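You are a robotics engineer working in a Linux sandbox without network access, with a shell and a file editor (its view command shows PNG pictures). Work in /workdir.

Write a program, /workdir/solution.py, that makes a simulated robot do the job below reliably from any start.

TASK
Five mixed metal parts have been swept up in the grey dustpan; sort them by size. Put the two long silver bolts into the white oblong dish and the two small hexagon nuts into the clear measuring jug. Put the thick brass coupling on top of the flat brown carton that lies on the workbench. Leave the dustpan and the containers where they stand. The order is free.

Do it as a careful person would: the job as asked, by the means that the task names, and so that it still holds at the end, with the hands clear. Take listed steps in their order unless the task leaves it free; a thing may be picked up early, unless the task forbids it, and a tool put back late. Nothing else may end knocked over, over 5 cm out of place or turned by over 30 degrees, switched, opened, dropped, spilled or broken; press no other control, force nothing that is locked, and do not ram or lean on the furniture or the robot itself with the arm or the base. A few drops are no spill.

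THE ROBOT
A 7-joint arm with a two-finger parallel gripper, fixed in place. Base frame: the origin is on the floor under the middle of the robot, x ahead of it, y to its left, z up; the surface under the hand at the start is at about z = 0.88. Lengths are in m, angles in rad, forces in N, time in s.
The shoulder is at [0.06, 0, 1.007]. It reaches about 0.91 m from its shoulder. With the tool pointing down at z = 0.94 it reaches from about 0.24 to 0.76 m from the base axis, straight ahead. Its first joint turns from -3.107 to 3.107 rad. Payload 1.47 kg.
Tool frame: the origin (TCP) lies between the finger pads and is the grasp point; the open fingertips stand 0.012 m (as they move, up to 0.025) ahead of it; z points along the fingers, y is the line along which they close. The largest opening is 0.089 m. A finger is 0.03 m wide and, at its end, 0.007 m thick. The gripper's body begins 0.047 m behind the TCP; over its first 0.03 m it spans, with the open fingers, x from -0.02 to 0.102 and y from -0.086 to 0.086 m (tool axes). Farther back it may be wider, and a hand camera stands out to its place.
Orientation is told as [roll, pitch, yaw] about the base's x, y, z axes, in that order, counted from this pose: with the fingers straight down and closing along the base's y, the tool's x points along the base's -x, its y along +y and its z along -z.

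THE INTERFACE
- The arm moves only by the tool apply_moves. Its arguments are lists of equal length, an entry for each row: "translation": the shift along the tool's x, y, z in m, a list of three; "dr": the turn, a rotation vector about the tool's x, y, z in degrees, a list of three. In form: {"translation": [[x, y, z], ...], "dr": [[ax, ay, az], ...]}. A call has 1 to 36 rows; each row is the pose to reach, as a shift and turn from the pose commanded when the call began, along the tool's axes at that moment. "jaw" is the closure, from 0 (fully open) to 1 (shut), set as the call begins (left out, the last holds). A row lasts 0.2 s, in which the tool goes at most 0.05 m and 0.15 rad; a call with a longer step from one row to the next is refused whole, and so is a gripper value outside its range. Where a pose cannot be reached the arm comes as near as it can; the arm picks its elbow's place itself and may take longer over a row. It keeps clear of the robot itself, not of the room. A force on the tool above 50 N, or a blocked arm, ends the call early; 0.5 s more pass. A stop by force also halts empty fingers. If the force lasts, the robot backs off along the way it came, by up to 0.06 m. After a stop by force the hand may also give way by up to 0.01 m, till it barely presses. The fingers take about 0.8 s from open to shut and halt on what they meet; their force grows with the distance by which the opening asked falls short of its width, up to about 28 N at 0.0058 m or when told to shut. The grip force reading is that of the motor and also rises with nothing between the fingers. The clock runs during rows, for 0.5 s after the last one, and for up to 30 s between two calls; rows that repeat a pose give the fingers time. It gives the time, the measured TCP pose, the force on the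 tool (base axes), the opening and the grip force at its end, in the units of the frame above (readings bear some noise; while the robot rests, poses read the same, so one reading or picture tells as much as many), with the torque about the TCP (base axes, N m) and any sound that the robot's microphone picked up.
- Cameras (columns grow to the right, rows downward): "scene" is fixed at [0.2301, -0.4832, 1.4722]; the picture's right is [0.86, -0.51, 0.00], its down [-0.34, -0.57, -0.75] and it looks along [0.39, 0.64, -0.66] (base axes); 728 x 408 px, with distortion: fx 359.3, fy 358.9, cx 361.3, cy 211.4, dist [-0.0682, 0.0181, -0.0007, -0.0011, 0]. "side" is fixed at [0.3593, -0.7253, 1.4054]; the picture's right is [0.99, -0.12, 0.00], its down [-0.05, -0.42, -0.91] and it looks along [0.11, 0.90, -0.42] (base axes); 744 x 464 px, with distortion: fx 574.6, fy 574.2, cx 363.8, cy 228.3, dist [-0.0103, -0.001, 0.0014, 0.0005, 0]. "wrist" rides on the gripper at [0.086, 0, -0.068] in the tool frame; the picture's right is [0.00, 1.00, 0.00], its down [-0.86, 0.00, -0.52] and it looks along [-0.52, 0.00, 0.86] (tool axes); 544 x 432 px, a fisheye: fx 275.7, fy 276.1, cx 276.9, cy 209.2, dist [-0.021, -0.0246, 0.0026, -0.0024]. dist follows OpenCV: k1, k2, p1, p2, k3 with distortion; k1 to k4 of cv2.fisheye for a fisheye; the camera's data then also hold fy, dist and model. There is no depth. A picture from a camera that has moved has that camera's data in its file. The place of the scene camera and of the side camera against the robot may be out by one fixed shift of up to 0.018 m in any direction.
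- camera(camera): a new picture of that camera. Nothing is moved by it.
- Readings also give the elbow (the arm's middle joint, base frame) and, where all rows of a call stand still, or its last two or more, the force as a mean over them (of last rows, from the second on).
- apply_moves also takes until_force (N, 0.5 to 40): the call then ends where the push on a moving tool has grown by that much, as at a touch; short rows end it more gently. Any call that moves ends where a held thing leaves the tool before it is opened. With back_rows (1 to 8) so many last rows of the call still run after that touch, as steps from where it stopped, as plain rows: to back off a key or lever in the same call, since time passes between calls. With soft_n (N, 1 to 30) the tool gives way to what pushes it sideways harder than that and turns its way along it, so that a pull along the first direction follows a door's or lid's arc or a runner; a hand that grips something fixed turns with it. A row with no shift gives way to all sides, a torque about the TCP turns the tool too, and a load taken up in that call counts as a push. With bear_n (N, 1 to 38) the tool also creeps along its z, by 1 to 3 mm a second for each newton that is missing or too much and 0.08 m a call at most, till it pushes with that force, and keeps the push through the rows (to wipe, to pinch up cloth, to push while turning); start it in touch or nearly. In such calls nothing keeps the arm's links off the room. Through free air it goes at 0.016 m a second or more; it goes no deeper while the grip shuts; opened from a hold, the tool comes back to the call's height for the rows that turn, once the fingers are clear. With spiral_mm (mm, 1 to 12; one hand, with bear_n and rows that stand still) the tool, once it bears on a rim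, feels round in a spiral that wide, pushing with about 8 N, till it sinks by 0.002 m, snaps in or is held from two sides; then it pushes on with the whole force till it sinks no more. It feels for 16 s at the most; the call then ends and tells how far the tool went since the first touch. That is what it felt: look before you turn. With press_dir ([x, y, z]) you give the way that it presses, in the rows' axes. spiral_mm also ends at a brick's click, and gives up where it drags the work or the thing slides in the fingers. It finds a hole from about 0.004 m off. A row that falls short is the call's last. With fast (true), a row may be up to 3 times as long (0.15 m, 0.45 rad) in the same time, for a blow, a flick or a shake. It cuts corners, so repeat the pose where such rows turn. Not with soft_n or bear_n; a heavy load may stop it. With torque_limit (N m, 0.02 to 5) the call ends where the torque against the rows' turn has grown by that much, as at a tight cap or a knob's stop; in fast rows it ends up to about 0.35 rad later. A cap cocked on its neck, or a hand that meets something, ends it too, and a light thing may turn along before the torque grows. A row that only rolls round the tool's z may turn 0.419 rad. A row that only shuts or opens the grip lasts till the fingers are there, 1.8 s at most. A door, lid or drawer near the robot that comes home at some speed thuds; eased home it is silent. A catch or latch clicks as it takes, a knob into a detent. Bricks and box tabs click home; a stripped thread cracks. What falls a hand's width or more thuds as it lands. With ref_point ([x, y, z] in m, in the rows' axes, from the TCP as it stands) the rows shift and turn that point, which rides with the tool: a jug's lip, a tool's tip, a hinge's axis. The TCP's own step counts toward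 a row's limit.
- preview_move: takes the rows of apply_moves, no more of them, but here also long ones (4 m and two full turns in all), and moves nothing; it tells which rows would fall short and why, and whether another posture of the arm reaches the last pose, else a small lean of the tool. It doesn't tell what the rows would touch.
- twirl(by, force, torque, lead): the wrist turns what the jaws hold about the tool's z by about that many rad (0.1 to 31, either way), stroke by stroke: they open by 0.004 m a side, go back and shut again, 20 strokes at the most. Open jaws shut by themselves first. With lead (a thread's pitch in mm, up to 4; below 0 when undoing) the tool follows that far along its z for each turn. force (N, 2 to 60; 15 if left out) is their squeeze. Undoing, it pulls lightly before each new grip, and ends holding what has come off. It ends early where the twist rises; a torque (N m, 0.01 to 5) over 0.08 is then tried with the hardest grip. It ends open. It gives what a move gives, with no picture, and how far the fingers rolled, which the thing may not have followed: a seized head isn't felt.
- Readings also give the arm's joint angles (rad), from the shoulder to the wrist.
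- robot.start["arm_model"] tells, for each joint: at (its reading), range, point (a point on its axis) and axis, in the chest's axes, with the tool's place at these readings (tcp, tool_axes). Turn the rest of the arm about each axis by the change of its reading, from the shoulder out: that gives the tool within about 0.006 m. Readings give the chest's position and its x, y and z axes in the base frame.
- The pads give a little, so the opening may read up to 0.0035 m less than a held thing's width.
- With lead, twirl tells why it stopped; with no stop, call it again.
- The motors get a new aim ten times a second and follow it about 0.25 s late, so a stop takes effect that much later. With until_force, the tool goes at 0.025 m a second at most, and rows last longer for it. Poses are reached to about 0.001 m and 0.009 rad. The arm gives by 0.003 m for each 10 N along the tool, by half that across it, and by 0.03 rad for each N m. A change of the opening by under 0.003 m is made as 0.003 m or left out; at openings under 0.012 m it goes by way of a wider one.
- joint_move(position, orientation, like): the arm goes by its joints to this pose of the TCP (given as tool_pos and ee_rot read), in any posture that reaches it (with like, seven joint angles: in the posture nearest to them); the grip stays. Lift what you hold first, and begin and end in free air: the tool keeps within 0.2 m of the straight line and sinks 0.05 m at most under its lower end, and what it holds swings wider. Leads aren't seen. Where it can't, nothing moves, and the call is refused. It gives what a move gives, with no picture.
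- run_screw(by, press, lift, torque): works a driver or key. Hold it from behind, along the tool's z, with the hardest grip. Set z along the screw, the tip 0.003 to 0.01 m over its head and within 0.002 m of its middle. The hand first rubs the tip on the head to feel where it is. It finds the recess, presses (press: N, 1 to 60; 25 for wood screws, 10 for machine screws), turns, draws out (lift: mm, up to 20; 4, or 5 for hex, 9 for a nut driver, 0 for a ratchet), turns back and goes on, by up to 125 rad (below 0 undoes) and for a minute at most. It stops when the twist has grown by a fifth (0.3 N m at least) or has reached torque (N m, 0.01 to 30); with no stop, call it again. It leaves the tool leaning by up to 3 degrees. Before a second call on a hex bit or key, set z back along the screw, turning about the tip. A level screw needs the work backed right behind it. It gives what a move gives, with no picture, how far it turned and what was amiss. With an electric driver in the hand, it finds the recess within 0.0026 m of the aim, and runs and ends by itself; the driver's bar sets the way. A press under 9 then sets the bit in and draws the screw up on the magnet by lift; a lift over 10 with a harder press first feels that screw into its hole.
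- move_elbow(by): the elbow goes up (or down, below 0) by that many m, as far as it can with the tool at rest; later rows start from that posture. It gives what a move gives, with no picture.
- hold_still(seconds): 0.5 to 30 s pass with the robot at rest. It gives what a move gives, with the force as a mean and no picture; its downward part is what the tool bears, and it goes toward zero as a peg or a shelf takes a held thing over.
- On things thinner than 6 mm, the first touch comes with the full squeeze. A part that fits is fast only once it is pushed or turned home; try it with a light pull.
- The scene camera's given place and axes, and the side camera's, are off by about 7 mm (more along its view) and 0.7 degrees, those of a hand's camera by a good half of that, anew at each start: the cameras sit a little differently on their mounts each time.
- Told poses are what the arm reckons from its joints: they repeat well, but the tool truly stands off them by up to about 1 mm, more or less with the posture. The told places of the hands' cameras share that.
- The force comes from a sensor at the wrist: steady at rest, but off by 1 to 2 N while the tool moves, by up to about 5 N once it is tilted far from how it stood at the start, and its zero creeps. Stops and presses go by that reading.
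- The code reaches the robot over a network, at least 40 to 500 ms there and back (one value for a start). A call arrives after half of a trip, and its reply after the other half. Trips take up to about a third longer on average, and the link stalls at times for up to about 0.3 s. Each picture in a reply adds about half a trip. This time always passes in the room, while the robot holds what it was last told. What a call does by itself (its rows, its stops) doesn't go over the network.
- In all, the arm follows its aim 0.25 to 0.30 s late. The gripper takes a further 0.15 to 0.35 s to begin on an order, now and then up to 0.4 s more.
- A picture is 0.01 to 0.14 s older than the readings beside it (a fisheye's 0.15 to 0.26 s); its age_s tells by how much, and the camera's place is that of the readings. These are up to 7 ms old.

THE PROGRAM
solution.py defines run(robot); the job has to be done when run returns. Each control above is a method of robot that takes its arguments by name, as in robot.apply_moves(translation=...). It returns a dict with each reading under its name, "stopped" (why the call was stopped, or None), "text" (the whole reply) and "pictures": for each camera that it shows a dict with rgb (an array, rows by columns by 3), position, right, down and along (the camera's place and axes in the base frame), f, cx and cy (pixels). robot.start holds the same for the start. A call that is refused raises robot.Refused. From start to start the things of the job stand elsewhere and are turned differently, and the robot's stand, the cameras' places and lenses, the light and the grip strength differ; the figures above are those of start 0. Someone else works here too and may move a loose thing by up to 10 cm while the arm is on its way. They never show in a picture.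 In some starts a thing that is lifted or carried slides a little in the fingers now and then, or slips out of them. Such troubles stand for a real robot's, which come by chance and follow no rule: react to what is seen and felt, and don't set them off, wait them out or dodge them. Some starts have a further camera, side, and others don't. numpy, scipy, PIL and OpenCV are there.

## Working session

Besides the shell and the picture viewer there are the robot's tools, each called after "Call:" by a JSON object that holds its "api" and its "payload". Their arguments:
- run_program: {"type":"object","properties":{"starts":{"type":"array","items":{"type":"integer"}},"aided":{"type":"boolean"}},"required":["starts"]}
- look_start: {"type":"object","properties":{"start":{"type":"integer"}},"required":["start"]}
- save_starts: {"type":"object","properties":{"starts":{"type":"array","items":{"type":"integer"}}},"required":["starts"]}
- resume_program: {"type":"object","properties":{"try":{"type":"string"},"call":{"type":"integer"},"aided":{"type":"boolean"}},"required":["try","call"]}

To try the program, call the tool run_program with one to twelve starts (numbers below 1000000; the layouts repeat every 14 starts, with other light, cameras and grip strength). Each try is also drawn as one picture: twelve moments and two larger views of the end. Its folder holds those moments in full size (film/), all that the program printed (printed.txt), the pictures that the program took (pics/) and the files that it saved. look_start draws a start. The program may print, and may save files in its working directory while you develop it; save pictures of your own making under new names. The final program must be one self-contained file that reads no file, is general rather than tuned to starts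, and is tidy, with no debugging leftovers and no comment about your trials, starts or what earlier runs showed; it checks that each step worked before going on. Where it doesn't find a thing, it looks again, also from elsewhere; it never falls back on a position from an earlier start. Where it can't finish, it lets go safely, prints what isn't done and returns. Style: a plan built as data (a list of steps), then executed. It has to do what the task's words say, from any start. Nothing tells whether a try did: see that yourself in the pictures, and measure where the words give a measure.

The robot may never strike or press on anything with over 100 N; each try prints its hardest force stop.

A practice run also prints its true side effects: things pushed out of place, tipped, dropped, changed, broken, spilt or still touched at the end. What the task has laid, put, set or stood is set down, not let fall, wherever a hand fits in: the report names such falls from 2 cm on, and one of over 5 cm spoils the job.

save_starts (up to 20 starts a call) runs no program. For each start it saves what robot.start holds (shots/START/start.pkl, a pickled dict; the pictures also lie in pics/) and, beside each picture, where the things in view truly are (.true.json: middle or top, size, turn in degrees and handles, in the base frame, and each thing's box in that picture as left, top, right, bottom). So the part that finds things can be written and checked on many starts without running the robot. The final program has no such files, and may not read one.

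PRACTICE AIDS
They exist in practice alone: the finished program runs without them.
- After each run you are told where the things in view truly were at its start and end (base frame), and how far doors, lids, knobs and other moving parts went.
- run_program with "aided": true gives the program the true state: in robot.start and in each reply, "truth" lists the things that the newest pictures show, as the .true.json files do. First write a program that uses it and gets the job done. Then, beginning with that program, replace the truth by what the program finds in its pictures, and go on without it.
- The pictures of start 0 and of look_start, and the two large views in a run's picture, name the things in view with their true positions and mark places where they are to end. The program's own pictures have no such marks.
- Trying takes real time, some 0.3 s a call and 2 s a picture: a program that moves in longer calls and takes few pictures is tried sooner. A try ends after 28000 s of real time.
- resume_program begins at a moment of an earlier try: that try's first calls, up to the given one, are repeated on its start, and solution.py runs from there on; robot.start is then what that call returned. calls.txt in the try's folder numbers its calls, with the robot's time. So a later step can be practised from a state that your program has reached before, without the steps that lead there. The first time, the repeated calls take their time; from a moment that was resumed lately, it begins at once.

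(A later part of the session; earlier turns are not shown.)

View /workdir/runs/035_start64/film.png

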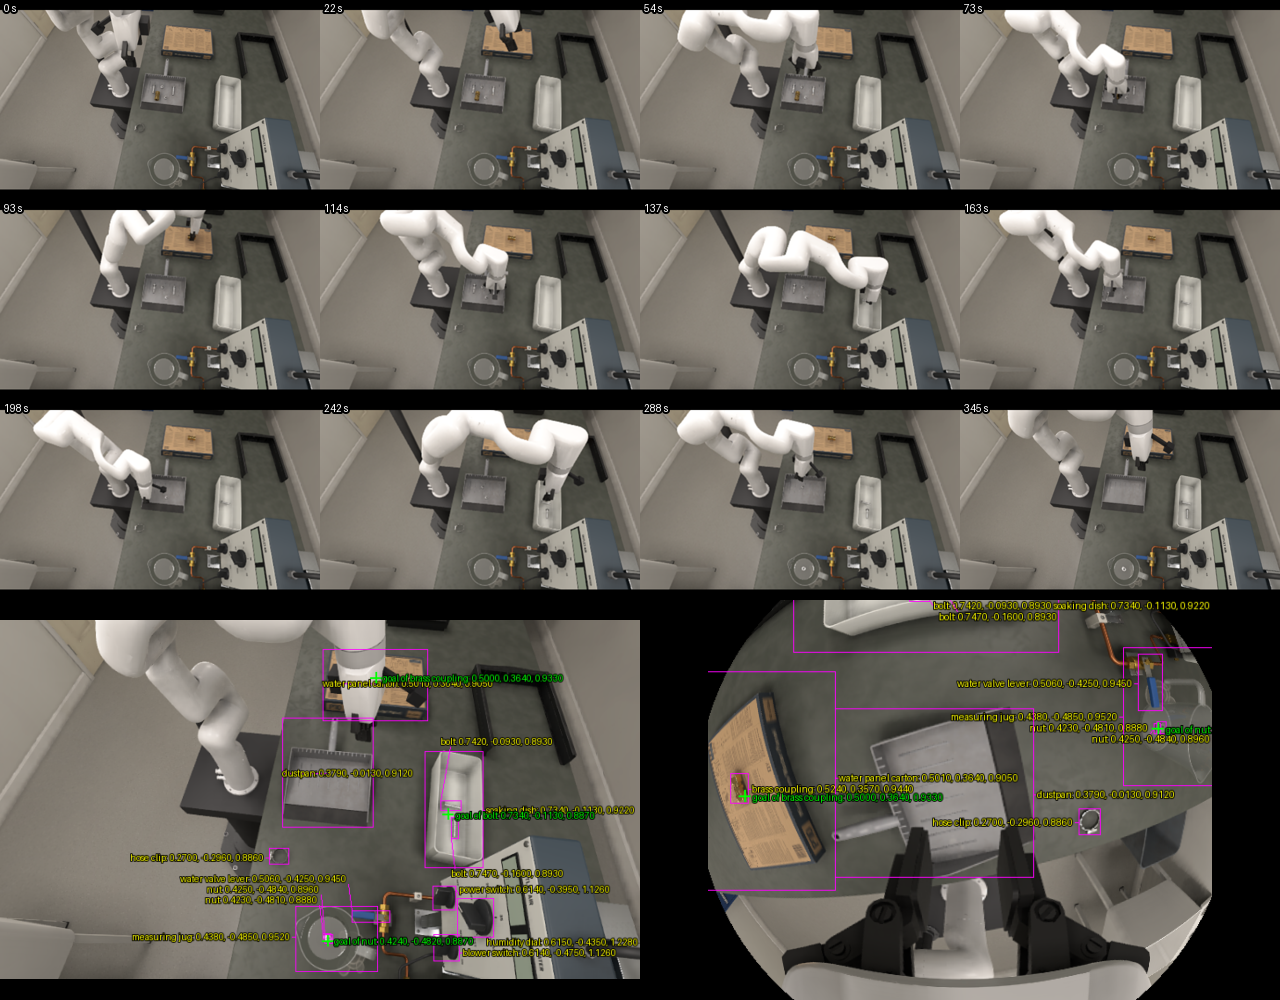

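View /workdir/runs/035_start22/film.png

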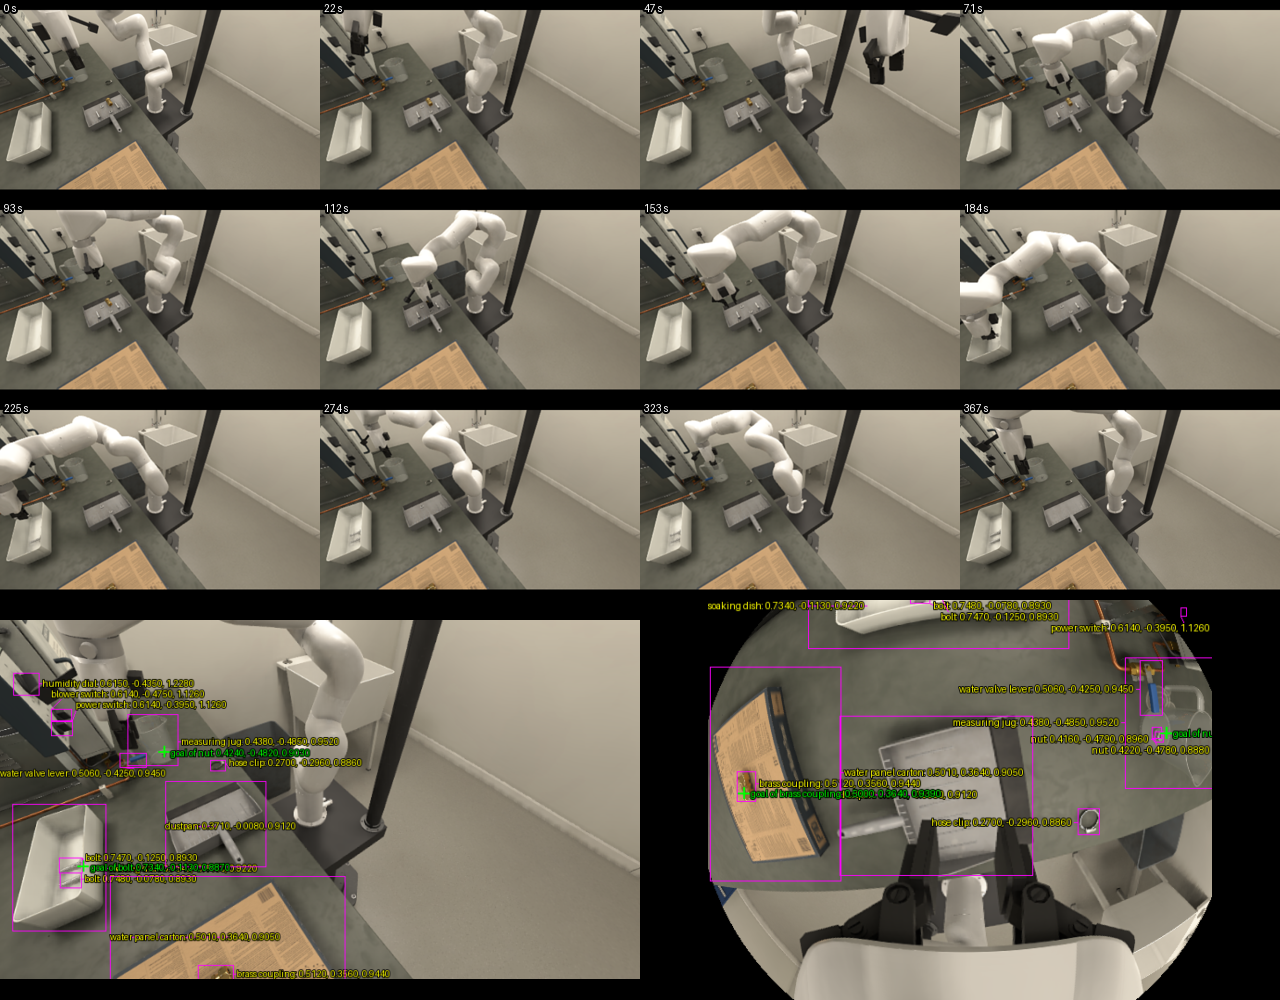

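```bash
cd /workdir; cmp solution.py dev/sol.py && cmp solution.py runs/035_start64/solution.py && echo same; python -m pyflakes solution.py 2>&1 | head; grep -n -i "trial\|start [0-9]\|debug\|pickle\|open(" solution.py; for d in runs/033_* runs/035_*; do echo "$d: $(grep -v 'all five' $d/printed.txt | tr '\n' ';')"; done
```

```text
same
python3.13: No module named pyflakes
runs/033_start200: 
runs/033_start201: 
runs/033_start202: bolt: the part slipped from the fingers;bolt: the part slipped from the fingers;
runs/033_start203: 
runs/033_start205: 
runs/033_start206: coupling: the part slipped from the fingers;nut: the part slipped from the fingers;
runs/033_start207: nut: the part slipped from the fingers;nut: the part slipped from the fingers;
runs/033_start208: 
runs/033_start209: coupling: the fingers met something beside the coupling;
runs/033_start210: 
runs/033_start211: 
runs/035_start22: coupling: the part slipped from the fingers;
runs/035_start36: 
runs/035_start50: 
runs/035_start64: bolt: the fingers got no proper hold of the bolt;
```

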